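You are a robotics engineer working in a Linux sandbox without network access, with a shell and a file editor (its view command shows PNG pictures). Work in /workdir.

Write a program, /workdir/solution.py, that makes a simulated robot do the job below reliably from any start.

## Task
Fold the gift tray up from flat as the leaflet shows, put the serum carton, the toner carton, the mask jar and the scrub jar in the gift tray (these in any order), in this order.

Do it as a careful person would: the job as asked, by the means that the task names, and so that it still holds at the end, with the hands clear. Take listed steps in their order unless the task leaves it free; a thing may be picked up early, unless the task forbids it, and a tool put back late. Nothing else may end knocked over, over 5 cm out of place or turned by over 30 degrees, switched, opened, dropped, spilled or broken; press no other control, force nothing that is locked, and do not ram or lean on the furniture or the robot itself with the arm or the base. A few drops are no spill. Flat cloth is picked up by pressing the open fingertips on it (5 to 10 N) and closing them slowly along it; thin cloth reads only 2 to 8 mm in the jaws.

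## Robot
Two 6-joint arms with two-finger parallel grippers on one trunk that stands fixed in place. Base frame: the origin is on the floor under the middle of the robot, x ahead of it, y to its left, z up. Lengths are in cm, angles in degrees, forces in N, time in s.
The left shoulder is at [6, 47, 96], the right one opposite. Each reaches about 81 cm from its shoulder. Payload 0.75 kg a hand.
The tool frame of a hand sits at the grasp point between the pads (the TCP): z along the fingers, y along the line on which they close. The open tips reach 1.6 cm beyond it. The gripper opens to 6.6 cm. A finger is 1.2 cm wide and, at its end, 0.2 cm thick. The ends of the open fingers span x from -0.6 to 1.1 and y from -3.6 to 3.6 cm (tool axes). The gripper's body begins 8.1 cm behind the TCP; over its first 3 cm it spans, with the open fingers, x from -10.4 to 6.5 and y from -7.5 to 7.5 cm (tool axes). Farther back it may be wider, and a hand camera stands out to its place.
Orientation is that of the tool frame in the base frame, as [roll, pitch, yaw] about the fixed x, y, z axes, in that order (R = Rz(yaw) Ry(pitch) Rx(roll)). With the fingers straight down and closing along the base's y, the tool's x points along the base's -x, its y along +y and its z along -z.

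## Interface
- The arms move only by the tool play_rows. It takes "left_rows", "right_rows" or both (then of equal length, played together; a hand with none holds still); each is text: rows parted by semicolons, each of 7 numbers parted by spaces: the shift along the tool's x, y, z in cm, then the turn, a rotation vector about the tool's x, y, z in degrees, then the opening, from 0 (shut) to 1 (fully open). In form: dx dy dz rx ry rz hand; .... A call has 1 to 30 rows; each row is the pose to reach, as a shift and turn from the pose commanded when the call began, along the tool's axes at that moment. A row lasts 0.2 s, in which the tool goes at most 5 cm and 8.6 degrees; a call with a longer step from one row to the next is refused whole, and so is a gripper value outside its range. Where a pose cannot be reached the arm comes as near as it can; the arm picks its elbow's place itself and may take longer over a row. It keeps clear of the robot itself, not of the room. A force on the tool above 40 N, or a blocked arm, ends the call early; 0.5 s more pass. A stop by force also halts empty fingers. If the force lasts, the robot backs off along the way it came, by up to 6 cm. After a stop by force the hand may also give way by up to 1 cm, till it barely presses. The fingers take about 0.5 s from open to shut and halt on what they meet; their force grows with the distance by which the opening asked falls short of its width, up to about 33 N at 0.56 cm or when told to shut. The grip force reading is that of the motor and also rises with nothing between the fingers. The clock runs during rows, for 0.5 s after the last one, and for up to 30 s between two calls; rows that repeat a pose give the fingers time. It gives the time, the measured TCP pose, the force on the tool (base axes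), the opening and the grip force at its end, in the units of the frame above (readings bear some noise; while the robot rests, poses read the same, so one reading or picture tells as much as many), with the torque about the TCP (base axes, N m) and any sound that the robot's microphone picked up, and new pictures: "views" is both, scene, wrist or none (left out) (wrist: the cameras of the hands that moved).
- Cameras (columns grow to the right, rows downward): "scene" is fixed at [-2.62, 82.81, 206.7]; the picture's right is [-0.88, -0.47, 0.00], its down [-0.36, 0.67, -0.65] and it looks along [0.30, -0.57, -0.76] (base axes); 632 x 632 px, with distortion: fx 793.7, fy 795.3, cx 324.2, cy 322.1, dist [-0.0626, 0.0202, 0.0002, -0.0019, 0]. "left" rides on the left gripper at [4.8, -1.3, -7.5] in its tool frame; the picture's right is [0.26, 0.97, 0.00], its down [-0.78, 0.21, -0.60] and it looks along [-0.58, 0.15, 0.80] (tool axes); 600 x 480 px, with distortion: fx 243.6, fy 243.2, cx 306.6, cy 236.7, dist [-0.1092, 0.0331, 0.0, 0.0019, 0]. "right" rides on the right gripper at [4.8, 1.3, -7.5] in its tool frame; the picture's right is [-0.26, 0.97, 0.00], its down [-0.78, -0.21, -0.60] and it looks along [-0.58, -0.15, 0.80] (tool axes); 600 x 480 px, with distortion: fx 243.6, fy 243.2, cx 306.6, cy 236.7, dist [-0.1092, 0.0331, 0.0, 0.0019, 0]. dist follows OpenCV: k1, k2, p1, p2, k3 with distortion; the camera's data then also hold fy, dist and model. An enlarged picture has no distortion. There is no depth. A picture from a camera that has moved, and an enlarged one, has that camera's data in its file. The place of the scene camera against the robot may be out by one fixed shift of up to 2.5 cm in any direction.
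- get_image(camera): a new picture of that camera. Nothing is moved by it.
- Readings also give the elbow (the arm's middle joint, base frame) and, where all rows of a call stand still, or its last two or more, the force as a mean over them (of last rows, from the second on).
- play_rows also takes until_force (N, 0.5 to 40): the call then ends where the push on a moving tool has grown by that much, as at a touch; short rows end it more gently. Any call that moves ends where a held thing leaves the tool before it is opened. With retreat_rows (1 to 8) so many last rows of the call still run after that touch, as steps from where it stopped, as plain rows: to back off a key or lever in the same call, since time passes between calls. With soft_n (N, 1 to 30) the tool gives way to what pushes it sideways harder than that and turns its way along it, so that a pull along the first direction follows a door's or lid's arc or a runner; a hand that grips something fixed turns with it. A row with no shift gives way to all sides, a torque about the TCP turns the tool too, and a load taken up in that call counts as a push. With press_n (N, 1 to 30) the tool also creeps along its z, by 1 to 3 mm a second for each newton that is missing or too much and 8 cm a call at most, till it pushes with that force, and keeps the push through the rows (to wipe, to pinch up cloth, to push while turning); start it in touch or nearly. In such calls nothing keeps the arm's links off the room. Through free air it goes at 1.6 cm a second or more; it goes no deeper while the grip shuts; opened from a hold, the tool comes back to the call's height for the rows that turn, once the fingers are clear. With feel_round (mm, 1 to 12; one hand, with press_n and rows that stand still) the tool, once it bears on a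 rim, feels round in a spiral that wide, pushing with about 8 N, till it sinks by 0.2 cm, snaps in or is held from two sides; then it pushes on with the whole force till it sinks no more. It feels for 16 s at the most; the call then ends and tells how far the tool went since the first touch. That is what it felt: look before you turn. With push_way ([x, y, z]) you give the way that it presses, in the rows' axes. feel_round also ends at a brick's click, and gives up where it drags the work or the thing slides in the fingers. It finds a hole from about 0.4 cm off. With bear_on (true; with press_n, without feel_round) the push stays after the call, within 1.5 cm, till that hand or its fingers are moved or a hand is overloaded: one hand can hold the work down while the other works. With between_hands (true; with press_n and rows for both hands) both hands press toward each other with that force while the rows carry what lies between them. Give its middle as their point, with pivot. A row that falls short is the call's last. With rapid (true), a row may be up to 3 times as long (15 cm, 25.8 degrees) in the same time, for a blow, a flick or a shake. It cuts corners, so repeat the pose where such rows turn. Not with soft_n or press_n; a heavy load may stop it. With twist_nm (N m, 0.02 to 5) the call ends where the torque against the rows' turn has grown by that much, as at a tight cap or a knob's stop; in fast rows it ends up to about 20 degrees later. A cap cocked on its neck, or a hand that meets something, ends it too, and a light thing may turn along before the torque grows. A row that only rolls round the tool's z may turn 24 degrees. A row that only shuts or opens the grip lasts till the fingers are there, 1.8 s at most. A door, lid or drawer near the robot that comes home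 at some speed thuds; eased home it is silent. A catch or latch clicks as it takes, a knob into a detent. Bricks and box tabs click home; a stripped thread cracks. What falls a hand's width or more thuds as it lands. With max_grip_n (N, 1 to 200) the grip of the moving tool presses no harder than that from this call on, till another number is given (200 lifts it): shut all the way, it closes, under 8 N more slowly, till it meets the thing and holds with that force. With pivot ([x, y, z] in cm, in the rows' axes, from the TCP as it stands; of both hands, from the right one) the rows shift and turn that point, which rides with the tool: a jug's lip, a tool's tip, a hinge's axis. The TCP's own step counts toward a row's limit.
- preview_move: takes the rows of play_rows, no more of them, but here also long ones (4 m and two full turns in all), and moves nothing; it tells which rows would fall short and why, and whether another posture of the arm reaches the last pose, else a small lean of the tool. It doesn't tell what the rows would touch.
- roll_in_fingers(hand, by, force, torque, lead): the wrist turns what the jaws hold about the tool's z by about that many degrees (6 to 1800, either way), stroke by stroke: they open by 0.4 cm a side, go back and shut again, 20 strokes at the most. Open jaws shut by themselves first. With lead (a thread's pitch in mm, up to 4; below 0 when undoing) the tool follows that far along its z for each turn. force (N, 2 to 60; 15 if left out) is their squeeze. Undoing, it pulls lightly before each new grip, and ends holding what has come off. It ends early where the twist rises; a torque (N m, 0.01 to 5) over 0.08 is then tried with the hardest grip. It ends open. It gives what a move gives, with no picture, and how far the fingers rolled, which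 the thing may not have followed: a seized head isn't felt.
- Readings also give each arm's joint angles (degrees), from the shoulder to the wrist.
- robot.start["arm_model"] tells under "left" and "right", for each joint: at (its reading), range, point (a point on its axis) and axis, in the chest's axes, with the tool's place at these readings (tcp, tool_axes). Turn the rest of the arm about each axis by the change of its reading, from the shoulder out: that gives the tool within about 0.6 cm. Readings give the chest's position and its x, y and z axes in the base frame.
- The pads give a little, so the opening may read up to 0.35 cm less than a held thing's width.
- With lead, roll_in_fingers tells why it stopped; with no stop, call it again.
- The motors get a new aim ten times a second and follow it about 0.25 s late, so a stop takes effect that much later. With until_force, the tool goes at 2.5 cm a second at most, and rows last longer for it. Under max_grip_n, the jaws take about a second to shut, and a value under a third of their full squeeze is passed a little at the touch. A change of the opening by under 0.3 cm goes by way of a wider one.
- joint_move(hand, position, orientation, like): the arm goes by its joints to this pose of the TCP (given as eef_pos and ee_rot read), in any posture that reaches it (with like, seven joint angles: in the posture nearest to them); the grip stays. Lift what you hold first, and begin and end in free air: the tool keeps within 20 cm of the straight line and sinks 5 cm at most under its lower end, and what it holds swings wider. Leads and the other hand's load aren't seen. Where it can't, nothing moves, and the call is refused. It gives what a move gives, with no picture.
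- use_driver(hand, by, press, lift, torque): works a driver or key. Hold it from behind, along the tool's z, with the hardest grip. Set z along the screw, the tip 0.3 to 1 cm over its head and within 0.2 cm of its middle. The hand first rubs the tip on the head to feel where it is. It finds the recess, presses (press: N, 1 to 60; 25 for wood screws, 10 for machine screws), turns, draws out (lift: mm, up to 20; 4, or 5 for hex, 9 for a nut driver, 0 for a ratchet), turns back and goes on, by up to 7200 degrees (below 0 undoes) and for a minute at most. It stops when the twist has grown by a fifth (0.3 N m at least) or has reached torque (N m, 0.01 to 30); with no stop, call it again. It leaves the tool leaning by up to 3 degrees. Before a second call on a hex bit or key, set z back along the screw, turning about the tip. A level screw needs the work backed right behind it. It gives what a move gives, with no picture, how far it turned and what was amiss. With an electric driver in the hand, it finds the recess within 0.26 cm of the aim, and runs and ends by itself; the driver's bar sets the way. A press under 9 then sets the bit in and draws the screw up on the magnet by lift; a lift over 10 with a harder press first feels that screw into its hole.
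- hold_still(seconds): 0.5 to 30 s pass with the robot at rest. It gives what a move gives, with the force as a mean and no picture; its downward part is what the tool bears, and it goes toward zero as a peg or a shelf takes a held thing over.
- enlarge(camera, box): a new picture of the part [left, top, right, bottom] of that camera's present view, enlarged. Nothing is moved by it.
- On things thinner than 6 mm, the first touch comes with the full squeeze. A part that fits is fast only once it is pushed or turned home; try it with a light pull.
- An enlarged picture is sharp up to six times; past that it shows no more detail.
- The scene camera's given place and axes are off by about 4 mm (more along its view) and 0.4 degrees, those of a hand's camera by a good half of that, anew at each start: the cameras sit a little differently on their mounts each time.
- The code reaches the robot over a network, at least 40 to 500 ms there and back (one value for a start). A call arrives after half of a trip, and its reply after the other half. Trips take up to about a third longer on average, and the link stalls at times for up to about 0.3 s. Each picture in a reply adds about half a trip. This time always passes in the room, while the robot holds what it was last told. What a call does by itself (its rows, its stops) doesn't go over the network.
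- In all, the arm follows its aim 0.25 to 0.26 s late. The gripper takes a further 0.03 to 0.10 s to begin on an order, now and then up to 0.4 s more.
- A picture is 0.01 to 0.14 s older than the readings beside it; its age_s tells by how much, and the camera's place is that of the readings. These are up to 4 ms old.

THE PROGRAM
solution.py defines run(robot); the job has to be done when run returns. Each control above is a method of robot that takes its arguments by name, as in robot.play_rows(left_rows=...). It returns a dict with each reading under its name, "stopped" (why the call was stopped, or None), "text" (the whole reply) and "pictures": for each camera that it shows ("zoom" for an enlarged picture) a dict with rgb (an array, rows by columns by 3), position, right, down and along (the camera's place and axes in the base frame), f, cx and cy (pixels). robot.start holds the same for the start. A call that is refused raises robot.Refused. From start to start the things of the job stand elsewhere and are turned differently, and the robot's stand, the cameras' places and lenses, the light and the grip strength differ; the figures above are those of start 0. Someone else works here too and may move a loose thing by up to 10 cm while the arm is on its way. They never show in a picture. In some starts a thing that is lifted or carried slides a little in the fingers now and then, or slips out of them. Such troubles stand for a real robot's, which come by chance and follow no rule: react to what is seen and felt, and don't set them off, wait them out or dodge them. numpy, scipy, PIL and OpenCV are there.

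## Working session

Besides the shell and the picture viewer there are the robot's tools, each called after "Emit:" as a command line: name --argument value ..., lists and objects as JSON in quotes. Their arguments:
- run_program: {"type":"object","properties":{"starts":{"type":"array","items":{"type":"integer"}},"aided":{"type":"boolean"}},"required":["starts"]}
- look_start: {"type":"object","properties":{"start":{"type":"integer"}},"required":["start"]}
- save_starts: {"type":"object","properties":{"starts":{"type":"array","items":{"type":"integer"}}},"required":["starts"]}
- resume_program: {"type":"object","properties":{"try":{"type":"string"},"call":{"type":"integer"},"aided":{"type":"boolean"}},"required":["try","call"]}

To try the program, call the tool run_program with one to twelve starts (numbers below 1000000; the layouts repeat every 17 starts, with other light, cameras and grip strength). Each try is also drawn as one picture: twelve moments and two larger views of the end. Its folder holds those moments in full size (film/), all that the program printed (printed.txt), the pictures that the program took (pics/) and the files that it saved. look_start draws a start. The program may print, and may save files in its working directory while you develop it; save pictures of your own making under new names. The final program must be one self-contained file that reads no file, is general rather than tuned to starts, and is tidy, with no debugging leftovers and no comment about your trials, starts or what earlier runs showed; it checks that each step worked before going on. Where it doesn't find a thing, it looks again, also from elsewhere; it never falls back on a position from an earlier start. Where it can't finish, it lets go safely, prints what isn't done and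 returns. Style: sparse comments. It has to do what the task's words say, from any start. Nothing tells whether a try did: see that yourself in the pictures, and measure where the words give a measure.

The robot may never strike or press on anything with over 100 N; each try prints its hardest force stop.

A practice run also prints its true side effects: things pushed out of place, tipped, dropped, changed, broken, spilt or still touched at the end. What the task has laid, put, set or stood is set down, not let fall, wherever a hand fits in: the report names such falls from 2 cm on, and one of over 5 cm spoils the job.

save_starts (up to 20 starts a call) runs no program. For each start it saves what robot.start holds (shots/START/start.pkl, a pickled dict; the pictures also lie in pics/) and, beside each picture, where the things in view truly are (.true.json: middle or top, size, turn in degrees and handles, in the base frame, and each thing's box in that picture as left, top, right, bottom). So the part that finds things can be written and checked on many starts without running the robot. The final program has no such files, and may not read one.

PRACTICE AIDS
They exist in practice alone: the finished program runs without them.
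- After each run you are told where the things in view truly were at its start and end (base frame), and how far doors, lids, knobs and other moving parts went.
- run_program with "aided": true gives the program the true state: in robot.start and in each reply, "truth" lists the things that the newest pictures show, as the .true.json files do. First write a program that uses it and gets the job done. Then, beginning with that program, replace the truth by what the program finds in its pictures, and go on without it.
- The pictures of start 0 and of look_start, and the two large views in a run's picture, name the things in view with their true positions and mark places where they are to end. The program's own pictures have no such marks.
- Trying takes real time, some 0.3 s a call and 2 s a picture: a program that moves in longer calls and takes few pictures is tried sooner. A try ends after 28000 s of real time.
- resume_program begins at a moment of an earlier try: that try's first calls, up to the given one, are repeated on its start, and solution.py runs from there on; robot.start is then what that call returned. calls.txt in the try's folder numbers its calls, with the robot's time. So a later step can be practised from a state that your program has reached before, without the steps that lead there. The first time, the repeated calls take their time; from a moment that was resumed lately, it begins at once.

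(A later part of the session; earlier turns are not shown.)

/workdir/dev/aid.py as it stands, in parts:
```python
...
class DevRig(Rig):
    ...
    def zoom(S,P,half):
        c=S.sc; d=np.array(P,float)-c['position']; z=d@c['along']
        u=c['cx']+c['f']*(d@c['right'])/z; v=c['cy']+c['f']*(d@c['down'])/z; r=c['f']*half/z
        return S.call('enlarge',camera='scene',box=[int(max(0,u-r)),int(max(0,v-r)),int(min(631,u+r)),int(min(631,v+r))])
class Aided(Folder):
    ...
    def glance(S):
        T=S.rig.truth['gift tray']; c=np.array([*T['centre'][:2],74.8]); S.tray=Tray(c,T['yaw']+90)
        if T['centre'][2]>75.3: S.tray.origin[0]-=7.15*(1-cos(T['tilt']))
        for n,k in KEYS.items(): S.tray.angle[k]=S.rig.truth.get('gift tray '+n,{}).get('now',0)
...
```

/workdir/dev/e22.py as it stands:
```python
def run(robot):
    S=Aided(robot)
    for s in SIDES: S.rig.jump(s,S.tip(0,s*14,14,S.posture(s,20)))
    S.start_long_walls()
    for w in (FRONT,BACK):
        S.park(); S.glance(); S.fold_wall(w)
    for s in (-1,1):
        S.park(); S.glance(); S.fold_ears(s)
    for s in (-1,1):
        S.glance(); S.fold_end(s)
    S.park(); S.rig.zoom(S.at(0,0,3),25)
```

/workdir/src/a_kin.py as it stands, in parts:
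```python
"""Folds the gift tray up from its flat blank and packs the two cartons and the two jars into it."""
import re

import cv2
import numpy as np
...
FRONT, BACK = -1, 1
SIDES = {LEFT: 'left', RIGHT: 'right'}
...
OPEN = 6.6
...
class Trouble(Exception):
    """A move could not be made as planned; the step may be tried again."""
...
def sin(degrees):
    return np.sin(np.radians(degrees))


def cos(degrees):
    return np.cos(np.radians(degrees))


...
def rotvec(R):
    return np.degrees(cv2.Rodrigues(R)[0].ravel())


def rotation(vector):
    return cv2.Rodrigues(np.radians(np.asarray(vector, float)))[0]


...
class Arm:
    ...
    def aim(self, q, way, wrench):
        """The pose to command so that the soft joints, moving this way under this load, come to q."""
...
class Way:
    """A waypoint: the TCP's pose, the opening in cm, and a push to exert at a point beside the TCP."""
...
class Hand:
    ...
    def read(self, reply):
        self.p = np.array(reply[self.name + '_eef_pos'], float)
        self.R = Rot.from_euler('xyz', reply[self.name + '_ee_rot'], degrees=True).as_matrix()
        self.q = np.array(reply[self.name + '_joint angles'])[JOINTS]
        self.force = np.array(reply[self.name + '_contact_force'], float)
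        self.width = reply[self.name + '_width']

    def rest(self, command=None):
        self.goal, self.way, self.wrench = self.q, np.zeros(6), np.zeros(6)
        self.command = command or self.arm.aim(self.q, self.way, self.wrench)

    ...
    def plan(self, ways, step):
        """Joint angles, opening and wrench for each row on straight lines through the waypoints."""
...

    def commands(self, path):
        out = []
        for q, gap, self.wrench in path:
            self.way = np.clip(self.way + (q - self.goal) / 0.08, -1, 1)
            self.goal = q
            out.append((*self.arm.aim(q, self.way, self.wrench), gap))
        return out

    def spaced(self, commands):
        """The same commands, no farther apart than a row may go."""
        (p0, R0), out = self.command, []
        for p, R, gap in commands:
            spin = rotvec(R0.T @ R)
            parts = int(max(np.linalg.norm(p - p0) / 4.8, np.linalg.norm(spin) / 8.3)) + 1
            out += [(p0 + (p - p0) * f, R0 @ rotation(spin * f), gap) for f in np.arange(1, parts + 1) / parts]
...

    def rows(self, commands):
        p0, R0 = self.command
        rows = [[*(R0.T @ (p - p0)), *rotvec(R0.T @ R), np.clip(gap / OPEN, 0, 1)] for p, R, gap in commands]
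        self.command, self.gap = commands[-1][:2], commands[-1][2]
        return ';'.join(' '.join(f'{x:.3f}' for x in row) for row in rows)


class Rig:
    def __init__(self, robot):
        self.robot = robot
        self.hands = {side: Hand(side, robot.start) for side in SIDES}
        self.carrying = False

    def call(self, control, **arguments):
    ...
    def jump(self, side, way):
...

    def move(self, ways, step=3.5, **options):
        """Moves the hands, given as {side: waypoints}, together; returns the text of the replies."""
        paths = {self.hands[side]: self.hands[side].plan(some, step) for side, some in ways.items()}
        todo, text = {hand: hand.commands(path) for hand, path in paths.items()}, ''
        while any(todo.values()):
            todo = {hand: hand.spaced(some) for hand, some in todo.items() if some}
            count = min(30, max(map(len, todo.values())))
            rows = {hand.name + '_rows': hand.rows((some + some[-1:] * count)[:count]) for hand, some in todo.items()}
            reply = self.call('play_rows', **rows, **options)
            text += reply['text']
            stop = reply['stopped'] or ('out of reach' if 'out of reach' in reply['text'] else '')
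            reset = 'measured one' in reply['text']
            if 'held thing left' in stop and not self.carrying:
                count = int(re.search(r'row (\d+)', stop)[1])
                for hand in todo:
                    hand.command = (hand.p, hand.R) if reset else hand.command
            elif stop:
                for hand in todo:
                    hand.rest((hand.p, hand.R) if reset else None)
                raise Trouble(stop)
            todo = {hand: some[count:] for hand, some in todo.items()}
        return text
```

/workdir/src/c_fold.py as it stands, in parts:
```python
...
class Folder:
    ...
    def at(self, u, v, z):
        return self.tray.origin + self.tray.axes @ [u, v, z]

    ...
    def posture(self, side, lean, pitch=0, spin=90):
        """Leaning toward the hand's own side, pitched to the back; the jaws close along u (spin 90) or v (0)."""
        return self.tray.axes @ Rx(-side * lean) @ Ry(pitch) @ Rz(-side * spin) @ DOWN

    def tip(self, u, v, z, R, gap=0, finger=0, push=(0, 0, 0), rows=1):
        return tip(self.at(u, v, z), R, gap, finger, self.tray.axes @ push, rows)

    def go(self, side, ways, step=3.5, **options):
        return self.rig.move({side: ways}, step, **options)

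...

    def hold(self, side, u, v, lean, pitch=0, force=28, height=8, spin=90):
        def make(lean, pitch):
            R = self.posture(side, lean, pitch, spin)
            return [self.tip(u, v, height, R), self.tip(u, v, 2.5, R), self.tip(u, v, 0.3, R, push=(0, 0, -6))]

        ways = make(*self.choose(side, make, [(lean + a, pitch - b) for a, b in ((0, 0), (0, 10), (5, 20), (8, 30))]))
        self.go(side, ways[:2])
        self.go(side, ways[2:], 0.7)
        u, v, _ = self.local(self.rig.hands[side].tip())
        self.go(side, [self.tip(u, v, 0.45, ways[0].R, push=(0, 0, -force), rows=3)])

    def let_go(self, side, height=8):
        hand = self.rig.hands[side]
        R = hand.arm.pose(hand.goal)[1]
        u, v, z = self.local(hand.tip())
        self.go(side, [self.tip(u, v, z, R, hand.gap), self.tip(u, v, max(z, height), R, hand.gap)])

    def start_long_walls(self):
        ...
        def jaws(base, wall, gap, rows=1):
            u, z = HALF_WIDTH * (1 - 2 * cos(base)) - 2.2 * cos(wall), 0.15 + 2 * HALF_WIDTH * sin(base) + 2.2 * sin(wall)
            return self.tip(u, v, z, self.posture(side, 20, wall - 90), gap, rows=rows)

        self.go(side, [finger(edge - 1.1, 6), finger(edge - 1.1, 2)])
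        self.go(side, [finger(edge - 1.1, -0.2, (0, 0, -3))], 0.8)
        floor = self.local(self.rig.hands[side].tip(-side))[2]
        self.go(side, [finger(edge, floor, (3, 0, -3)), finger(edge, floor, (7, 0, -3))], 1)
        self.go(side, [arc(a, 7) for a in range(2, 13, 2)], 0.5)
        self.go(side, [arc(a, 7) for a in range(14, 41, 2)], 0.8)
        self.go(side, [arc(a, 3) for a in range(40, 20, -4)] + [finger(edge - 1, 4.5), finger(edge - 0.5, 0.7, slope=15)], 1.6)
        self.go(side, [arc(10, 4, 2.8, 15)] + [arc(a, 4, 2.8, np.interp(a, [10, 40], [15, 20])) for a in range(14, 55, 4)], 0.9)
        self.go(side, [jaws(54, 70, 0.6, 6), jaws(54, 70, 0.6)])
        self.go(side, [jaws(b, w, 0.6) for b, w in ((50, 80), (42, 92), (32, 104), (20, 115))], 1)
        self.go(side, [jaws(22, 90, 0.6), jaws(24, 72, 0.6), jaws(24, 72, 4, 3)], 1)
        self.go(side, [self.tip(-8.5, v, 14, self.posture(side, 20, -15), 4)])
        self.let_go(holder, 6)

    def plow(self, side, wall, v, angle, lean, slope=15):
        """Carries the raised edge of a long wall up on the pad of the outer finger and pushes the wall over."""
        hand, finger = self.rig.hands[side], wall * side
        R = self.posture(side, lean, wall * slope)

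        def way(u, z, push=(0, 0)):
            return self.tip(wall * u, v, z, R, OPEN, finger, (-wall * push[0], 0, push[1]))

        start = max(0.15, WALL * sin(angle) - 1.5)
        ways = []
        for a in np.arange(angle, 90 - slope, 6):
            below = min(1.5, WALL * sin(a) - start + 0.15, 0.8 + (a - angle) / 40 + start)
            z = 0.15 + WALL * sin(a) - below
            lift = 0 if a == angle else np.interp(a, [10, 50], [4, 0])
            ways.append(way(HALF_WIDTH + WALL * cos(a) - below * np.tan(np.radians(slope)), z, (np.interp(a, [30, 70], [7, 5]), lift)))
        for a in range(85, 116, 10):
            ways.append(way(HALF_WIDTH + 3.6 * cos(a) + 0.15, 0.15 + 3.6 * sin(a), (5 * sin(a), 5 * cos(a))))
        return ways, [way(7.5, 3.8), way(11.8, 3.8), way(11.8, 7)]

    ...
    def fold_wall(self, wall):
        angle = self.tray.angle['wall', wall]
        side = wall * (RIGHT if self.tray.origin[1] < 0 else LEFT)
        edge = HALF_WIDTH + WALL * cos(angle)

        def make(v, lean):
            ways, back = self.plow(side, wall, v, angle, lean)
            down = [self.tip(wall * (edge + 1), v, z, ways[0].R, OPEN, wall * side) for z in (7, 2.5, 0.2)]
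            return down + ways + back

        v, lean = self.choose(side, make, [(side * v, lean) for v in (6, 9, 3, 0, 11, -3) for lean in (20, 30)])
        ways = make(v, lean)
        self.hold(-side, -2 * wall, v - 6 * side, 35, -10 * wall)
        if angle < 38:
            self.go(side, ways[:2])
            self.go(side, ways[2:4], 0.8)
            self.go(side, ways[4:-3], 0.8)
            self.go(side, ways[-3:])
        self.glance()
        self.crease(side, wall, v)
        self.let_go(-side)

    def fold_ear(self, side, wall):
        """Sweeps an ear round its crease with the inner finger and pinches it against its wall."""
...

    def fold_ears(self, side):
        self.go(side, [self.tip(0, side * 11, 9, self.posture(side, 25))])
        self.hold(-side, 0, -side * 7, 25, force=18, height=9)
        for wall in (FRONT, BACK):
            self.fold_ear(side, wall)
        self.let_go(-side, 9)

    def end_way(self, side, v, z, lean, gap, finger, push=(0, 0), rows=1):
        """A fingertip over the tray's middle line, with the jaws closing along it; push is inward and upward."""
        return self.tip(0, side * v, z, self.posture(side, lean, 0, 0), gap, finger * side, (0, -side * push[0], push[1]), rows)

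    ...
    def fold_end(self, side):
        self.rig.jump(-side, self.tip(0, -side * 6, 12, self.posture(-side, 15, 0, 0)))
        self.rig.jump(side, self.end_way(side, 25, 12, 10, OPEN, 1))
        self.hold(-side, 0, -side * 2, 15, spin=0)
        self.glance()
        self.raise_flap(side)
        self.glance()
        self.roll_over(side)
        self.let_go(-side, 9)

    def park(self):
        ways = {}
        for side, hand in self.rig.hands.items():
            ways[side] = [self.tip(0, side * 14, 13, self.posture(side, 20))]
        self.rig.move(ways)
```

Emit:
run_program --starts '[7]' --aided true

```text
start 7: the program crashed; ended at 241 s after 110 calls; force stops 0; side effects: none; picture: runs/040_start7/film.png
truly, at the start (base frame, cm): gift tray middle [38.6, -2.1, 74.9], turned -90.0 degrees; serum carton middle [33.0, 35.6, 76.3], turned 27.0 degrees; gift tray inside top [39.0, -2.1, 75.1], turned -90.0 degrees; toner carton middle [47.7, -38.5, 76.5], turned -43.0 degrees; mask jar middle [48.2, 32.8, 76.8], turned -82.0 degrees; scrub jar middle [52.5, -24.9, 76.8], turned -165.0 degrees; gift tray right outer wall middle [38.7, -17.2, 74.9], turned to 0.0 degrees (shut 90.0, open 0.0); gift tray right wall top middle [38.7, -20.1, 74.9], turned to -0.0 degrees (shut 90.0, open 0.0); gift tray right inner wall middle [38.8, -22.9, 74.9], turned to 0.0 degrees (shut 90.0, open 0.0); gift tray right front ear middle [29.1, -17.6, 74.9], turned to 0.0 degrees (shut 90.0, open 0.0); gift tray right back ear middle [48.3, -17.4, 74.9], turned to 0.0 degrees (shut 90.0, open 0.0); gift tray left front ear middle [28.9, 13.3, 74.9], turned to 0.0 degrees (shut 90.0, open 0.0); gift tray left outer wall middle [38.5,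 13.1, 74.9], turned to 0.0 degrees (shut 90.0, open 0.0); gift tray left wall top middle [38.4, 16.0, 74.9], turned to -0.0 degrees (shut 90.0, open 0.0); blue work board middle [40.6, -2.1, 74.4], turned -90.0 degrees; gift tray left inner wall middle [38.4, 18.8, 74.9], turned to -0.0 degrees (shut 90.0, open 0.0)
truly, at the end (base frame, cm): gift tray middle [40.9, -2.3, 74.9], turned -100.0 degrees; serum carton middle [33.0, 35.7, 76.3], turned 26.0 degrees; gift tray inside top [41.2, -2.3, 75.1], turned -100.0 degrees; toner carton middle [47.7, -38.6, 76.5], turned -42.0 degrees; mask jar middle [48.2, 32.9, 76.8], turned -82.0 degrees; scrub jar middle [52.5, -24.8, 76.8], turned -165.0 degrees; gift tray right outer wall middle [38.2, -17.2, 75.0], turned to 0.3 degrees (shut 90.0, open 0.0); blue work board middle [40.6, -2.0, 74.4], turned -90.0 degrees; gift tray right wall top middle [37.7, -20.0, 75.0], turned to -0.3 degrees (shut 90.0, open 0.0); gift tray front wall middle [31.8, -0.6, 76.5], turned to 37.1 degrees (shut 90.0, open 0.0); gift tray right inner wall middle [37.2, -22.8, 75.0], turned to -0.2 degrees (shut 90.0, open 0.0); gift tray right back ear middle [47.4, -19.1, 75.8], turned to 0.1 degrees (shut 90.0, open 0.0); gift tray right front ear middle [29.2, -15.8, 76.4], turned to 0.0 degrees (shut 90.0, open 0.0); gift tray back wall middle [50.2, -3.9, 75.9], turned to 21.4 degrees (shut 90.0, open 0.0); gift tray left outer wall middle [43.5, 12.6, 75.0], turned to 0.3 degrees (shut 90.0, open 0.0); gift tray left front ear middle [34.6, 14.5, 76.4], turned to -0.0 degrees (shut 90.0, open 0.0)
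truly, parts that move: gift tray right outer wall turns from 90 (shut) to 0 (open) degrees: 0 at the start, 0 to 2.1 on the way, 0.3 at the end; gift tray right wall top turns from 90 (shut) to 0 (open) degrees: -0 at the start, -0.3 to -0 on the way, -0.3 at the end; gift tray right inner wall turns from 90 (shut) to 0 (open) degrees: 0 at the start, -0.2 to 0 on the way, -0.2 at the end; gift tray right front ear turns from 90 (shut) to 0 (open) degrees: 0 at the start, 0 to 0 on the way, 0 at the end; gift tray right back ear turns from 90 (shut) to 0 (open) degrees: 0 at the start, 0 to 0.2 on the way, 0.1 at the end; gift tray left front ear turns from 90 (shut) to 0 (open) degrees: 0 at the start, 0 to 0 on the way, -0 at the end; gift tray left outer wall turns from 90 (shut) to 0 (open) degrees: 0 at the start, 0 to 2.1 on the way, 0.3 at the end; gift tray left wall top turns from 90 (shut) to 0 (open) degrees: -0 at the start, -0 to -0 on the way, -0 at the end
=21 fw=37 T40.9,-2.3,-10
[103] roll_over r [  0.1 -13.7   2. ][  0.1 -10.3   2.4] e[ 0.  -0.6 -0.4] F[-4. -4.  1.] q5=45 bw=21 fw=37 T40.9,-2.3,-10
[104] roll_over r [ -0.1 -13.3   1.9][ -0.1 -10.5   2.1] e[-0.1 -0.2 -0.3] F[-4. -5.  2.] q5=49 bw=21 fw=37 T40.9,-2.3,-10
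[105] roll_over r [ -0.1 -13.1   1.8][ -0.1 -11.1   1.8] e[-0.1 -0.1 -0.2] F[-4. -5.  1.] q5=50 bw=21 fw=37 T40.9,-2.3,-10
[106] roll_over r [  0.  -12.8   1.6][  0.  -11.6   1.6] e[ 0.  -0.  -0.2] F[-4. -6.  2.] q5=52 bw=21 fw=37 T40.9,-2.3,-10
[107] roll_over r [  0.  -12.5   1.7][  0.  -11.9   1.7] e[ 0.   0.  -0.1] F[-1. -3.  1.] q5=52 bw=21 fw=37 T40.9,-2.3,-10
[108] roll_over r [  0.  -14.1   9. ][ -0.  -10.5   9. ] e[ 0.  0. -0.] F[-1. -0. -4.] q5=63 bw=21 fw=37 T40.9,-2.3,-10
[109] let_go l [-0.3  2.7  8.8] e[ 0.1  0.  -0.2] F[ 0.  1. -4.] q5=66 bw=21 fw=37 T40.9,-2.3,-10
Traceback (most recent call last):
  File "solution.py", line 220, in call
    reply = getattr(self.robot, control)(**arguments)
Refused: it found no way there; nothing moved

During handling of the above exception, another exception occurred:

Traceback (most recent call last):
  File "solution.py", line 560, in run
    S.glance(); S.fold_end(s)
                ~~~~~~~~~~^^^
  File "solution.py", line 487, in fold_end
    self.rig.jump(-side, self.tip(0, -side * 6, 12, self.posture(-side, 15, 0, 0)))
    ~~~~~~~~~~~~~^^^^^^^^^^^^^^^^^^^^^^^^^^^^^^^^^^^^^^^^^^^^^^^^^^^^^^^^^^^^^^^^^^
  File "solution.py", line 233, in jump
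    self.call('joint_move', hand=hand.name, position=way.p.tolist(), like=np.insert(q, 2, 0).tolist(),
    ~~~~~~~~~^^^^^^^^^^^^^^^^^^^^^^^^^^^^^^^^^^^^^^^^^^^^^^^^^^^^^^^^^^^^^^^^^^^^^^^^^^^^^^^^^^^^^^^^^
  File "solution.py", line 516, in call
    r=Rig.call(S,control,**a); S.n+=1; S.upd(r)
  File "solution.py", line 222, in call
    raise Trouble(str(refusal))
<run_path>.Trouble: it found no way there; nothing moved
```

```bash
cd /workdir; head -40 runs/040_start7/printed.txt | grep -v "let_go" | cut -c1-150; ./mont 420 3 runs/040_start7/film/0[1-6]*
```

```text
[3] hold r [10.2  0.8  2. ] e[-0.3 -0.2 -0.5] F[-6. -4.  2.] q5=51  T38.6,-2.1,0
[4] hold r [10.2  0.6  0.1] e[-0.2 -0.4 -0.1] F[-10.  -8.  13.] q5=50  T38.6,-2.1,0
[5] hold r [10.1  0.2  0.2] e[-0.2 -0.2 -0.1] F[11. 18. 19.] q5=49  T38.6,-2.1,0
[6] start_long_walls l [-13.4   5.1   2. ][-6.8  5.4  2.9] e[-0.1 -0.   0. ] F[-0. -1.  2.] q5=24  T38.6,-2.1,0
[7] start_long_walls l [-13.5   5.4  -0.1][-7.   5.6  0.7] e[-0.3  0.2  0.1] F[-1.  4. 12.] q5=21  T38.6,-2.1,0
[8] start_long_walls l [-12.5   5.1  -0.1][-6.   5.1  0.9] e[-0.4 -0.1  0.1] F[-15.   7.  11.] q5=22  T38.6,-2.2,0
[9] start_long_walls l [-12.    5.1   3.6][-5.5  5.1  4.7] e[-0.3 -0.2 -0.2] F[-12.   0.  -4.] q5=27 bw=10 fw=2 T38.8,-2.2,0
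[10] start_long_walls l [-7.7  5.  12.3][-1.2  5.  13.5] e[-0.2 -0.2  0.2] F[-10.  -1.   1.] q5=42 bw=38 fw=4 T40.4,-2.3,0
[11] start_long_walls l [-12.7   5.    0.9][-6.3  5.6  2.5] e[-0.  -0.1  0.2] F[ 0. -1.  2.] q5=19 bw=8 T38.8,-2.4,0
[12] start_long_walls l [-2.9  5.5 12.6][ 3.3  6.1 14.8] e[ 0.3  0.3 -0.2] F[-6.  6. -0.] q5=38 bw=53 fw=3 low=2 row=2 T41.7,-2.6,0
[13] start_long_walls l [-2.2  5.4 13.1][-1.5  5.4 13.4] e[ 0.2  0.3 -0.5] F[ 7. -8. -0.] q5=36 bw=55 fw=5 low=2 row=2 T42.0,-2.6,0
   >> stopped in row 5 (left hand): the held thing left the tool; the commanded pose is now the measured one
   >> stopped in row 4 (left hand): the held thing left the tool; the commanded pose is now the measured one
   >> stopped in row 2 (left hand): the held thing left the tool; the commanded pose is now the measured one
   >> stopped in row 2 (left hand): the held thing left the tool; the commanded pose is now the measured one
   >> stopped in row 2 (left hand): the held thing left the tool; the commanded pose is now the measured one
   >> stopped in row 2 (left hand): the held thing left the tool; the commanded pose is now the measured one
   >> stopped in row 2 (left hand): the held thing left the tool; the commanded pose is now the measured one
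   >> stopped in row 2 (left hand): the held thing left the tool; the commanded pose is now the measured one
[22] start_long_walls l [-4.7  5.1  8.4][-4.   5.   8.1] e[1.  0.  1.3] F[-5.  6.  2.] q5=72 bw=28 fw=69 T39.8,-3.6,-8
[23] start_long_walls l [-8.1  4.5  8.6][-4.4  5.   9.8] e[ 0.3 -0.3  1.1] F[ 4. -6. -2.] q5=28 bw=25 fw=33 T39.0,-3.4,-5
[24] start_long_walls l [-10.3   4.7  14.4][-6.5  5.1 15.5] e[ 0.  -0.2  1. ] F[-1.  1. -4.] q5=38 bw=23 fw=33 T38.9,-3.4,-5
[26] park l [ 0.2 14.1 14. ] e[0.2 0.1 1. ] F[-5.  3.  0.] q5=50 bw=21 fw=32 T38.8,-2.9,-4
[26] park r [  0.  -11.6  16.8] e[-0.1  2.2  3.8] F[ 5.  5. -0.] q5=48 bw=21 fw=32 T38.8,-2.9,-4
[27] hold r [2.  2.8 7.2] e[0.1 2.7 4.7] F[-5. -5.  1.] q5=44 bw=21 fw=32 T38.8,-2.9,-4
[28] hold r [2.3 2.6 4.2] e[0.4 2.5 3.9] F[-5. -5.  2.] q5=43 bw=21 fw=32 T38.8,-2.9,-4
[29] hold r [2.5 1.8 0.1] e[ 0.  -0.7 -0.3] F[-8. -9.  9.] q5=45 bw=21 fw=32 T38.8,-2.9,-4
[30] fold_wall l [-12.    5.5   3.6][-5.7  6.1  5.3] e[ 0.3 -0.5  1.2] F[ 0. -1.  2.] q5=20 bw=21 fw=32 T38.8,-2.9,-4
[31] fold_wall l [-9.2  6.   2.4][-2.9  6.6  4.4] e[ 1.6 -0.1  1.3] F[-4. -1. -4.] q5=18 bw=21 fw=53 T39.4,-2.8,-6
[32] fold_wall l [-5.4  6.3  4. ][0.9 6.7 5.9] e[0.3 0.2 0.7] F[-10.   9.   1.] q5=25 bw=21 fw=76 T40.9,-3.0,-10
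[33] fold_wall l [-11.4   5.5   8.1][-5.1  6.2  9.8] e[ 0.3 -0.4  1.2] F[ 0.  0. -4.] q5=27 bw=21 fw=37 T40.9,-3.0,-10
[34] crease l [-12.2   5.7   3.1] e[ 0.5 -0.4  1.1] F[1. 0. 2.] q5=18 bw=21 fw=37 T40.9,-3.0,-10
[36] crease l [-1.1 10.1  0.2] e[ 2.9  3.6 -1.8] F[-3.  4.  4.] q5=28 bw=21 fw=37 T40.9,-3.0,-10
[37] crease l [-8.6  5.7  9.2] e[ 0.3 -0.4  1.2] F[ 4. -5. -3.] q5=31 bw=21 fw=37 T40.9,-3.0,-10
[39] park l [ 0.  13.8 14.3] e[-0.  -0.1  1.3] F[-5.  4. -0.] q5=61 bw=21 fw=37 T40.9,-3.0,-10
[39] park r [ -0.4 -11.9  16.6] e[-0.2  2.   3.6] F[ 6.  3. -1.] q5=43 bw=21 fw=37 T40.9,-3.0,-10
[40] hold l [-1.7 -0.4  3.7] e[ 0.2 -0.4  1.2] F[-0.  0.  2.] q5=27 bw=21 fw=37 T40.9,-3.0,-10
[41] hold l [-1.9 -0.   0.5] e[ 0.  -0.   0.2] F[-2.  2.  2.] q5=25 bw=21 fw=37 T40.9,-3.0,-10
```

View /tmp/m.png

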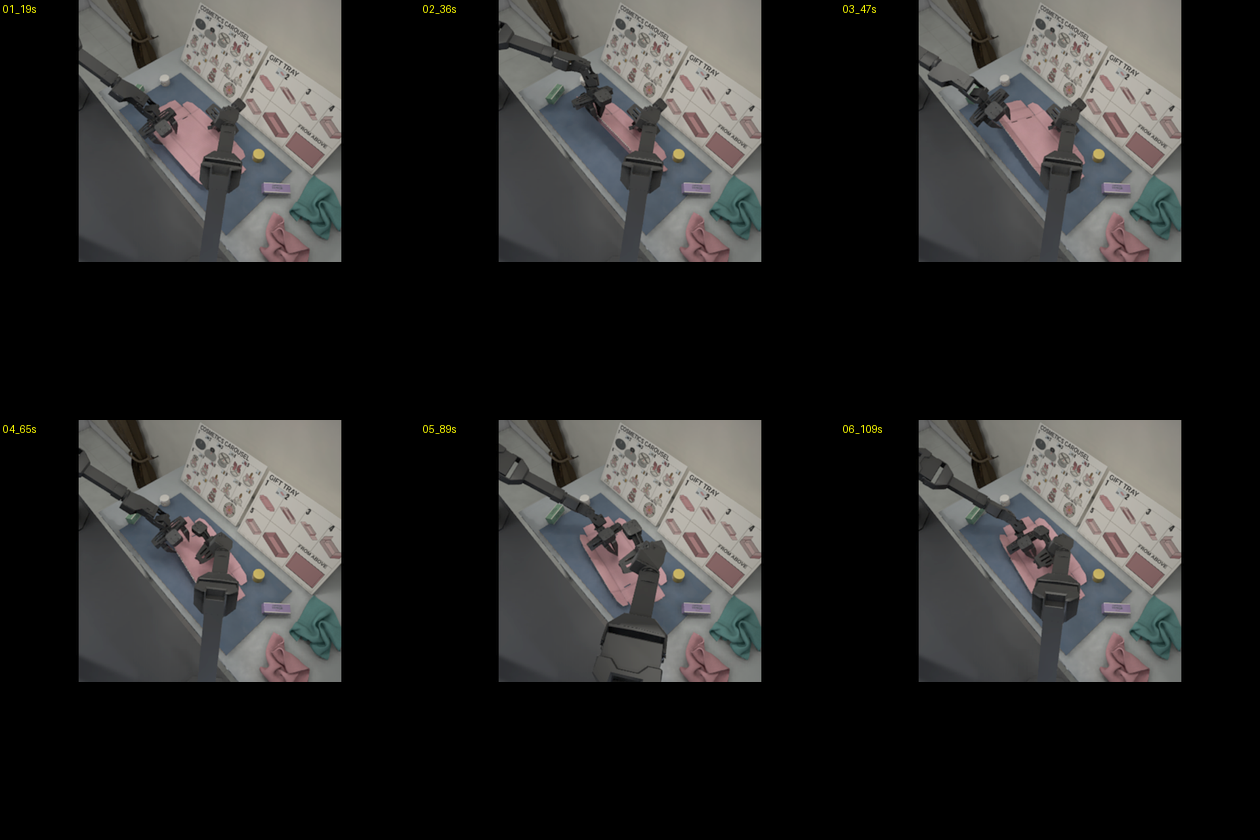

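```bash
cd /workdir; python3 - <<'E'
s=open('src/a_kin.py').read()
a=s.index("    def commands(self, path):"); b=s.index("    def rows(self, commands):")
s=s[:a]+'''    def commands(self, path):
        """The poses to command for a path, no farther apart than a row may go."""
        (p0, R0), out = self.command, []
        for q, gap, self.wrench in path:
            self.way = np.clip(self.way + (q - self.goal) / 0.08, -1, 1)
            self.goal = q
            p, R = self.arm.aim(q, self.way, self.wrench)
            spin = rotvec(R0.T @ R)
            parts = int(max(np.linalg.norm(p - p0) / 4.8, np.linalg.norm(spin) / 8.3)) + 1
            out += [(p0 + (p - p0) * f, R0 @ rotation(spin * f), gap) for f in np.arange(1, parts + 1) / parts]
            p0, R0 = p, R
        return out

'''+s[b:]
a=s.index("    def move(self, ways, step=3.5, **options):")
s=s[:a]+'''    def move(self, ways, step=3.5, **options):
        """Moves the hands, given as {side: waypoints}, together; returns the text of the replies."""
        paths = {self.hands[side]: self.hands[side].plan(some, step) for side, some in ways.items()}
        commands = {hand: hand.commands(path) for hand, path in paths.items()}
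        length, text = max(map(len, commands.values())), ''
        for first in range(0, length, 30):
            rows = {hand.name + '_rows': hand.rows([some[min(i, len(some) - 1)]
                                                    for i in range(first, min(first + 30, length))])
                    for hand, some in commands.items()}
            reply = self.call('play_rows', **rows, **options)
            text += reply['text']
            if reply['stopped'] or 'out of reach' in reply['text']:
                for hand in self.hands.values():
                    hand.rest()
                self.adrift = True
                raise Trouble(reply['stopped'] or 'out of reach')
        return text
'''
s=s.replace("import re\n\n","").replace("self.carrying = False","self.adrift = False")
open('src/a_kin.py','w').write(s)
s=open('src/c_fold.py').read()
s=s.replace("""[jaws(54, 70, 0.6, 6), jaws(54, 70, 0.6)])
        self.go(side, [jaws(b, w, 0.6) for""","""[jaws(54, 70, 0, 6), jaws(54, 70, 0, 4)])
        self.go(side, [jaws(b, w, 0) for""").replace("[jaws(22, 90, 0.6), jaws(24, 72, 0.6), jaws(24, 72, 4, 3)]","[jaws(22, 90, 0), jaws(24, 72, 0), jaws(24, 72, 4, 4)]")
s=s.replace("""        self.rig.jump(-side, self.tip(0, -side * 6, 12, self.posture(-side, 15, 0, 0)))
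        self.rig.jump(side, self.end_way(side, 25, 12, 10, OPEN, 1))
""","""        self.rig.move({-side: [self.tip(0, -side * 12, 13, self.posture(-side, 15, 0, 0))], side: [self.end_way(side, 25, 13, 10, OPEN, 1)]})
""").replace("self.hold(-side, 0, -side * 2, 15, spin=0)","self.hold(-side, 0, -side * 2, 15, spin=0, height=9)")
open('src/c_fold.py','w').write(s)
E
./mk2 dev/e22.py
```

```text
(no output)
```

Emit:
run_program --starts '[7]' --aided true

```text
start 7: the program ran to its end; ended at 281 s after 123 calls; force stops 0; side effects: none; picture: runs/041_start7/film.png
truly, at the start (base frame, cm): gift tray middle [38.6, -2.1, 74.9], turned -90.0 degrees; serum carton middle [33.0, 35.6, 76.3], turned 27.0 degrees; gift tray inside top [39.0, -2.1, 75.1], turned -90.0 degrees; toner carton middle [47.7, -38.5, 76.5], turned -43.0 degrees; mask jar middle [48.2, 32.8, 76.8], turned -82.0 degrees; scrub jar middle [52.5, -24.9, 76.8], turned -165.0 degrees; gift tray right outer wall middle [38.7, -17.2, 74.9], turned to 0.0 degrees (shut 90.0, open 0.0); gift tray right wall top middle [38.7, -20.1, 74.9], turned to -0.0 degrees (shut 90.0, open 0.0); gift tray right inner wall middle [38.8, -22.9, 74.9], turned to 0.0 degrees (shut 90.0, open 0.0); gift tray right front ear middle [29.1, -17.6, 74.9], turned to 0.0 degrees (shut 90.0, open 0.0); gift tray right back ear middle [48.3, -17.4, 74.9], turned to 0.0 degrees (shut 90.0, open 0.0); gift tray left front ear middle [28.9, 13.3, 74.9], turned to 0.0 degrees (shut 90.0, open 0.0); gift tray left outer wall middle [38.5, 13.1, 74.9], turned to 0.0 degrees (shut 90.0, open 0.0); gift tray left wall top middle [38.4, 16.0, 74.9], turned to -0.0 degrees (shut 90.0, open 0.0); blue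 work board middle [40.6, -2.1, 74.4], turned -90.0 degrees; gift tray left inner wall middle [38.4, 18.8, 74.9], turned to -0.0 degrees (shut 90.0, open 0.0)
truly, at the end (base frame, cm): gift tray middle [42.1, -3.7, 74.9], turned -94.0 degrees; serum carton middle [33.0, 35.6, 76.3], turned 26.0 degrees; gift tray inside top [42.5, -3.8, 75.1], turned -94.0 degrees; toner carton middle [47.6, -38.8, 76.5], turned -42.0 degrees; mask jar middle [48.2, 32.7, 76.8], turned -82.0 degrees; scrub jar middle [52.4, -25.0, 76.8], turned -165.0 degrees; gift tray left inner wall middle [43.5, 16.5, 77.1], turned to 37.2 degrees (shut 90.0, open 0.0); gift tray right outer wall middle [41.1, -18.8, 75.0], turned to 0.5 degrees (shut 90.0, open 0.0); gift tray left outer wall middle [43.2, 11.4, 75.2], turned to 5.1 degrees (shut 90.0, open 0.0); gift tray right wall top middle [40.9, -21.7, 75.0], turned to 0.8 degrees (shut 90.0, open 0.0); gift tray left wall top middle [43.4, 14.2, 75.4], turned to -1.2 degrees (shut 90.0, open 0.0); gift tray right back ear middle [50.7, -18.9, 77.1], turned to -44.1 degrees (shut 90.0, open 0.0); gift tray right front ear middle [32.3, -18.5, 76.7], turned to 2.9 degrees (shut 90.0, open 0.0); gift tray right inner wall middle [40.7, -24.6, 75.1], turned to 0.8 degrees (shut 90.0, open 0.0); gift tray left back ear middle [52.6, 10.2, 77.2], turned to -41.5 degrees (shut 90.0, open 0.0); gift tray left front ear middle [34.5, 12.2, 76.9], turned to 6.8 degrees (shut 90.0, open 0.0)
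truly, parts that move: gift tray right outer wall turns from 90 (shut) to 0 (open) degrees: 0 at the start, -8.8 to 2.4 on the way, 0.5 at the end; gift tray right wall top turns from 90 (shut) to 0 (open) degrees: -0 at the start, -0.6 to 3.9 on the way, 0.8 at the end; gift tray right inner wall turns from 90 (shut) to 0 (open) degrees: 0 at the start, 0 to 3.4 on the way, 0.8 at the end; gift tray right front ear turns from 90 (shut) to 0 (open) degrees: 0 at the start, -78.6 to 23.4 on the way, 2.9 at the end; gift tray right back ear turns from 90 (shut) to 0 (open) degrees: 0 at the start, -78.9 to 0.2 on the way, -44.1 at the end; gift tray left front ear turns from 90 (shut) to 0 (open) degrees: 0 at the start, -78.6 to 16.7 on the way, 6.8 at the end; gift tray left outer wall turns from 90 (shut) to 0 (open) degrees: 0 at the start, -5.9 to 5.1 on the way, 5.1 at the end; gift tray left wall top turns from 90 (shut) to 0 (open) degrees: -0 at the start, -1.2 to 9.6 on the way, -1.2 at the end
[-1. -0. -3.] q5=57 bw=84 fw=42 lbe=-42 lfe=7 liw=37 low=5 rbe=-44 rfe=3 T42.2,-3.7,-4
[108] roll_over l [ 0. 24.  5.] e[ 0.  0. -0.] F[ 1. -1.  2.] q5=45 bw=84 fw=42 lbe=-42 lfe=7 liw=37 low=5 rbe=-44 rfe=3 T42.2,-3.7,-4
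[109] roll_over l [-0.1 13.1  8.4] e[-0.1  0.1 -0. ] F[-5.  5.  0.] q5=50 bw=84 fw=42 lbe=-42 lfe=7 liw=37 low=5 rbe=-44 rfe=3 T42.2,-3.7,-4
[110] roll_over l [-0.1  9.8  6.3][-0.1 14.5  4.5] e[-0.1  0.3 -0.4] F[-6.  5.  1.] q5=49 bw=84 fw=42 lbe=-42 lfe=7 liw=37 low=5 rbe=-44 rfe=3 T42.2,-3.7,-4
[111] roll_over l [ 0.1 10.7  5.4][ 0.2 14.8  4. ] e[ 0.2  0.7 -0.4] F[-6.  5.  0.] q5=50 bw=84 fw=42 lbe=-42 lfe=7 liw=37 low=5 rbe=-44 rfe=3 T42.2,-3.7,-4
[112] roll_over l [ 0.2 10.4  4.5][ 0.2 14.4  3.3] e[ 0.2  0.7 -0.5] F[-5.  5.  2.] q5=51 bw=84 fw=42 lbe=-42 lfe=7 liw=37 low=5 rbe=-44 rfe=3 T42.2,-3.7,-4
[113] roll_over l [ 0.1 10.2  3.6][ 0.1 14.3  2.6] e[ 0.2  0.9 -0.6] F[-6.  5.  1.] q5=52 bw=84 fw=42 lbe=-42 lfe=7 liw=37 low=5 rbe=-44 rfe=3 T42.2,-3.7,-4
[114] roll_over l [ 0.2 10.2  3. ][ 0.2 14.1  2.3] e[ 0.2  0.8 -0.5] F[-5.  6.  1.] q5=55 bw=84 fw=42 lbe=-42 lfe=7 liw=37 low=5 rbe=-44 rfe=3 T42.2,-3.7,-4
[115] roll_over l [ 0.2 10.5  2.5][ 0.2 13.9  2.1] e[ 0.2  0.7 -0.4] F[-6.  6.  1.] q5=58 bw=84 fw=42 lbe=-42 lfe=7 liw=37 low=5 rbe=-44 rfe=3 T42.2,-3.7,-4
[116] roll_over l [-0.1 10.6  2.2][-0.1 13.4  2. ] e[-0.1  0.3 -0.2] F[-6.  6.  1.] q5=62 bw=84 fw=42 lbe=-42 lfe=7 liw=37 low=5 rbe=-44 rfe=3 T42.2,-3.7,-4
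[117] roll_over l [-0.  11.2  1.9][-0.  13.2  1.8] e[-0.   0.2 -0.1] F[-6.  6.  1.] q5=63 bw=84 fw=42 lbe=-42 lfe=7 liw=37 low=5 rbe=-44 rfe=3 T42.1,-3.7,-4
[118] roll_over l [-0.1 11.7  1.8][-0.1 12.9  1.8] e[-0.1  0.1 -0. ] F[-6.  7.  1.] q5=64 bw=84 fw=42 lbe=-42 lfe=7 liw=37 low=5 rbe=-44 rfe=3 T42.1,-3.7,-4
[119] roll_over l [-0.1 11.9  1.8][-0.1 12.5  1.8] e[-0.1 -0.  -0. ] F[-3.  4.  1.] q5=64 bw=84 fw=42 lbe=-42 lfe=7 liw=37 low=5 rbe=-44 rfe=3 T42.1,-3.7,-4
[120] roll_over l [-0.2 10.4  9. ][-0.2 14.   9. ] e[-0.2 -0.1  0. ] F[ 1. -2. -3.] q5=74 bw=84 fw=42 lbe=-42 lfe=7 liw=37 low=5 rbe=-44 rfe=3 T42.1,-3.7,-4
[121] let_go r [-0.6 -2.4  8.9] e[-0.1  0.1 -0.1] F[-1. -0. -4.] q5=55 bw=84 fw=42 lbe=-42 lfe=7 liw=37 low=5 rbe=-44 rfe=3 T42.1,-3.7,-4
[122] park l [ 0.  14.1 13.1] e[0.  0.1 0.1] F[-0. -1. -2.] q5=59 bw=84 fw=42 lbe=-42 lfe=7 liw=37 low=5 rbe=-44 rfe=3 T42.1,-3.7,-4
[122] park r [  0.  -14.   12.9] e[ 0.  -0.  -0.1] F[ 7.  4. -1.] q5=51 bw=84 fw=42 lbe=-42 lfe=7 liw=37 low=5 rbe=-44 rfe=3 T42.1,-3.7,-4
```

```bash
cd /workdir; sed -n 8,50p runs/041_start7/printed.txt | grep -v "let_go\|park" | cut -c1-150
```

```text
[10] start_long_walls l [-7.7  5.  12.3][-1.2  5.  13.5] e[-0.2 -0.3  0.2] F[-10.  -3.   1.] q5=42 bw=38 fw=4 T40.4,-2.3,0
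[11] start_long_walls l [-12.7   5.    0.8][-6.3  5.6  2.4] e[-0.  -0.1  0.1] F[ 2. -1.  2.] q5=19 bw=8 T38.8,-2.4,0
[12] start_long_walls l [-2.9  5.5 12.5][ 3.2  6.1 14.8] e[ 0.3  0.3 -0.3] F[-7.  5.  1.] q5=37 bw=52 fw=3 low=2 row=2 T41.7,-2.6,0
[13] start_long_walls l [-1.7  5.4 13.2] e[ 0.4  0.3 -0.6] F[  8. -10.  -1.] q5=36 bw=55 fw=12 low=2 row=2 T41.9,-2.6,0
[14] start_long_walls l [-5.3  5.7  7.1][-4.9  5.7  6.9] e[ 0.3  0.6 -0. ] F[-7. 10.  3.] q5=73 bw=24 fw=88 low=2 row=2 T39.4,-2.7,0
[15] start_long_walls l [-8.6  4.9  7.4][-4.8  5.3  8.6] e[-0.1 -0.  -0.1] F[ 3. -7. -2.] q5=28 bw=22 fw=43 low=2 row=2 T39.3,-2.8,0
[16] start_long_walls l [-10.5   5.   13.5][-6.6  5.4 14.5] e[-0.   0.1 -0. ] F[ 0.  0. -4.] q5=38 bw=22 fw=43 low=2 row=2 T39.3,-2.8,0
[19] hold r [ 1.6 -0.2  2. ] e[-0.4 -0.2 -0.5] F[-5. -4.  2.] q5=50 bw=21 fw=43 T38.9,-2.8,0
[20] hold r [ 1.8 -0.6 -0. ] e[-0.2 -0.5 -0.3] F[ -9. -11.  13.] q5=48 bw=21 fw=43 T38.9,-2.8,0
[21] hold r [ 1.7 -1.1  0. ] e[-0.2 -0.3 -0.4] F[ 7. 18. 22.] q5=46 bw=21 fw=43 T38.9,-2.8,0
[22] crease l [-12.9   5.8   2.1] e[-0.1 -0.2  0.1] F[ 2. -1.  1.] q5=20 bw=21 fw=43 T38.9,-2.8,0
[24] crease l [-3.4  6.   1.5] e[-0.1 -0.  -0.5] F[-10.  -8.  18.] q5=25 bw=21 fw=161 lfe=-79 rfe=-79 T38.9,-2.9,0
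[25] crease l [-9.   6.1  7.9] e[-0.   0.1 -0.1] F[ 0.  0. -3.] q5=30 bw=21 fw=94 lfe=-44 rfe=-44 T38.9,-2.9,0
[28] hold l [-2.3  0.1  2.3] e[-0.3  0.1 -0.2] F[ 0. -0.  2.] q5=18 bw=21 fw=94 lfe=-44 rfe=-44 T38.9,-2.9,0
[29] hold l [-2.5  0.3  0.1] e[-0.4  0.3 -0.2] F[-5.  8. 10.] q5=16 bw=21 fw=94 lfe=-44 rfe=-44 T38.9,-2.9,0
[30] hold l [-2.8  0.9  0.1] e[-0.4  0.5 -0.4] F[  9. -11.  15.] q5=17 bw=22 fw=94 lfe=-44 rfe=-44 T38.9,-2.9,0
[31] fold_wall r [12.4 -6.4  1.9][ 6.1 -6.9  3.6] e[-0.3 -0.3 -0.5] F[-10.  -5.   1.] q5=77 bw=22 fw=94 lfe=-44 rfe=-44 T38.9,-2.9,0
[32] fold_wall r [10.3 -5.4  0.9][ 4.  -6.   2.9] e[-1.1  0.5  0.2] F[14.  4. -2.] q5=74 bw=39 fw=94 lfe=-44 rfe=-44 T38.9,-2.9,0
[33] fold_wall r [ 5.5 -6.4  2.8][-0.8 -6.8  4.6] e[-0.2 -0.3 -0.5] F[15.  7. -6.] q5=65 bw=91 fw=94 lfe=-44 rfe=-44 T37.7,-3.2,-5
[34] fold_wall r [11.6 -6.1  6.7][ 5.3 -6.7  8.3] e[-0.2 -0.1 -0.3] F[-0.  0. -3.] q5=79 bw=44 fw=94 lfe=-44 rfe=-44 T37.7,-3.2,-5
[35] crease r [12.8 -6.2  1.9] e[ 0.  -0.2 -0.1] F[1. 1. 2.] q5=68 bw=44 fw=94 lfe=-44 rfe=-44 T37.7,-3.2,-5
[37] crease r [ 2.4 -6.1  1.5] e[-1.   0.  -0.5] F[19. 12. 22.] q5=54 bw=162 fw=94 lbe=-79 lfe=-44 rbe=-79 rfe=-44 T37.6,-3.2,-5
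[38] crease r [ 8.8 -6.1  8. ] e[-0.2 -0.1 -0. ] F[-1. -0. -3.] q5=68 bw=95 fw=94 lbe=-44 lfe=-44 rbe=-44 rfe=-44 T37.6,-3.2,-5
[41] fold_ears r [ -0.  -11.    8.9] e[-0.  -0.  -0.1] F[1. 0. 1.] q5=37 bw=95 fw=90 lbe=-44 lfe=-44 rbe=-44 rfe=-44 T37.6,-3.2,-5
[42] hold l [-0.   6.8  2.8] e[-0.  -0.2  0.3] F[ 0. -1.  3.] q5=40 bw=95 fw=90 lbe=-44 lfe=-44 rbe=-44 rfe=-44 T37.6,-3.2,-5
[43] hold l [-0.3  7.5  0.1] e[-0.3  0.5 -0.3] F[-3.  3. 10.] q5=38 bw=95 fw=90 lbe=-44 lfe=-44 rbe=-44 rfe=-44 T37.6,-3.2,-5
[44] hold l [-0.5  8.1  0.1] e[-0.2  0.5 -0.4] F[ 3. -9.  8.] q5=38 bw=95 fw=90 lbe=-44 lfe=-44 rbe=-44 rfe=-44 T37.6,-3.2,-5
[45] fold_ear r [-10.4  -8.3   1.6] e[-0.1  0.2 -0. ] F[1. 1. 2.] q5=21 bw=95 fw=90 lbe=-44 lfe=-44 rbe=-44 rfe=-44 T37.6,-3.2,-5
[46] fold_ear r [ -5.3 -15.3   1.5][-10.2 -15.4   1.5] e[-0.4 -0.1 -0.1] F[-8. -7.  4.] q5=21 bw=95 fw=112 lbe=-44 lfe=-44 low=2 rbe=-44 rfe=23 riw=3 
[47] fold_ear r [-4.7 -8.   1.4][-8.4 -8.   1.5] e[-0.3  0.  -0.2] F[-6. -7.  2.] q5=26 bw=95 fw=104 lbe=-44 lfe=-44 rbe=-44 rfe=22 riw=3 row=-4 rwt=4
[48] fold_ear r [-6.1 -8.   1.8][-8.1 -8.   1.8] e[ 0. -0. -0.] F[ 2.  2. -3.] q5=25 bw=95 fw=94 lbe=-44 lfe=-44 rbe=-44 rfe=5 riw=3 rwt=4 T39.7,-1.9,
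[49] fold_ear r [-3.2 -7.   7.9][-9.5 -7.   7.9] e[ 0.  -0.  -0.1] F[ 4.  4. -2.] q5=35 bw=95 fw=95 lbe=-44 lfe=-44 rbe=-44 rfe=5 riw=3 rwt=4 T39.8,-1
[50] fold_ear r [ 9.9 -8.5  2. ] e[-0.4 -0.   0.4] F[-6. -3.  8.] q5=44 bw=83 fw=95 lbe=-44 lfe=-43 rbe=-43 rfe=5 T39.8,-1.9,4
[51] fold_ear r [  9.9 -15.2   1.6][  4.9 -15.2   1.6] e[ 0. -0.  0.] F[ 6.  3. -3.] q5=37 bw=83 fw=95 lbe=-44 lfe=-43 rbe=-43 rfe=5 T39.8,-1.9,4
```

```bash
cd /workdir; python3 - <<'E'
s=open('src/c_fold.py').read()
s=s.replace("""    def hold(self, side, u, v, lean, pitch=0, force=28, height=8, spin=90):
        def make(lean, pitch):
            R = self.posture(side, lean, pitch, spin)
            return [self.tip(u, v, height, R), self.tip(u, v, 2.5, R),""","""    def hold(self, side, u, v, lean, pitch=0, force=28, height=8, spin=90, aside=0):
        def make(lean, pitch):
            R = self.posture(side, lean, pitch, spin)
            return [self.tip(u + aside, v, height, R), self.tip(u + aside, v, 2.5, R),""")
a=s.index("    def fold_ears("); b=s.index("    def end_way(")
s=s[:a]+s[b:]
s=s.replace("""        self.go(side, ways[:2])
        self.go(side, ways[2:6], 1)
        self.go(side, ways[6:10], 1)
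        self.go(side, ways[10:13], 1)
        self.go(side, ways[13:], 1.2)
""","""        self.go(side, ways[:1])
        self.hold(-side, wall * 6.1, -side * 5, 20, force=16, height=9, aside=-wall * 1.5)
        self.go(side, ways[1:2])
        self.go(side, ways[2:6], 1)
        self.go(side, ways[6:10], 1)
        self.go(side, ways[10:13], 1)
        self.go(side, ways[13:], 1.2)
        self.let_go(-side, 9)
""")
s=s.replace("(np.interp(a, [30, 70], [7, 5]), lift)","(np.interp(a, [12, 30], [7, 4]), lift)").replace("(5 * sin(a), 5 * cos(a))","(4 * sin(a), 4 * cos(a))")
s=s.replace("self.hold(-side, -2 * wall, v - 6 * side, 35, -10 * wall)","self.hold(-side, -1.5 * wall, v - 3.5 * side, 30, -5 * wall)")
open('src/c_fold.py','w').write(s)
E
cat > dev/e23.py <<'E'
def run(robot):
    S=Aided(robot)
    for s in SIDES:
        H=S.rig.hands[s]; S.go(s,[Way(H.p+[0,0,7],H.R,0)])
    for s in SIDES: S.rig.jump(s,S.tip(0,s*14,14,S.posture(s,20)))
    for s in (-1,1):
        for w in (FRONT,BACK):
            S.glance(); S.fold_ear(s,w)
        S.park()
    for s in (-1,1):
        S.glance(); S.fold_end(s)
    S.park(); S.rig.zoom(S.at(0,0,3),25)
E
python3 - <<'E'
import pickle,numpy as np
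for i in (7,):
    st=pickle.load(open(f'/workdir/shots/{i}/start.pkl','rb'))
    sc={k:(np.array(v).tolist() if k!='model' else v) for k,v in st['pictures']['scene'].items() if k!='rgb'}
    open(f'/workdir/dev/res{i}.py','w').write(f"ARM_MODEL={st['arm_model']!r}\nSCENE={sc!r}\n")
E
sed -i 's#dev/res16.py#dev/res${RES:-16}.py#' mk2; RES=7 ./mk2 dev/e23.py
```

```text
(no output)
```

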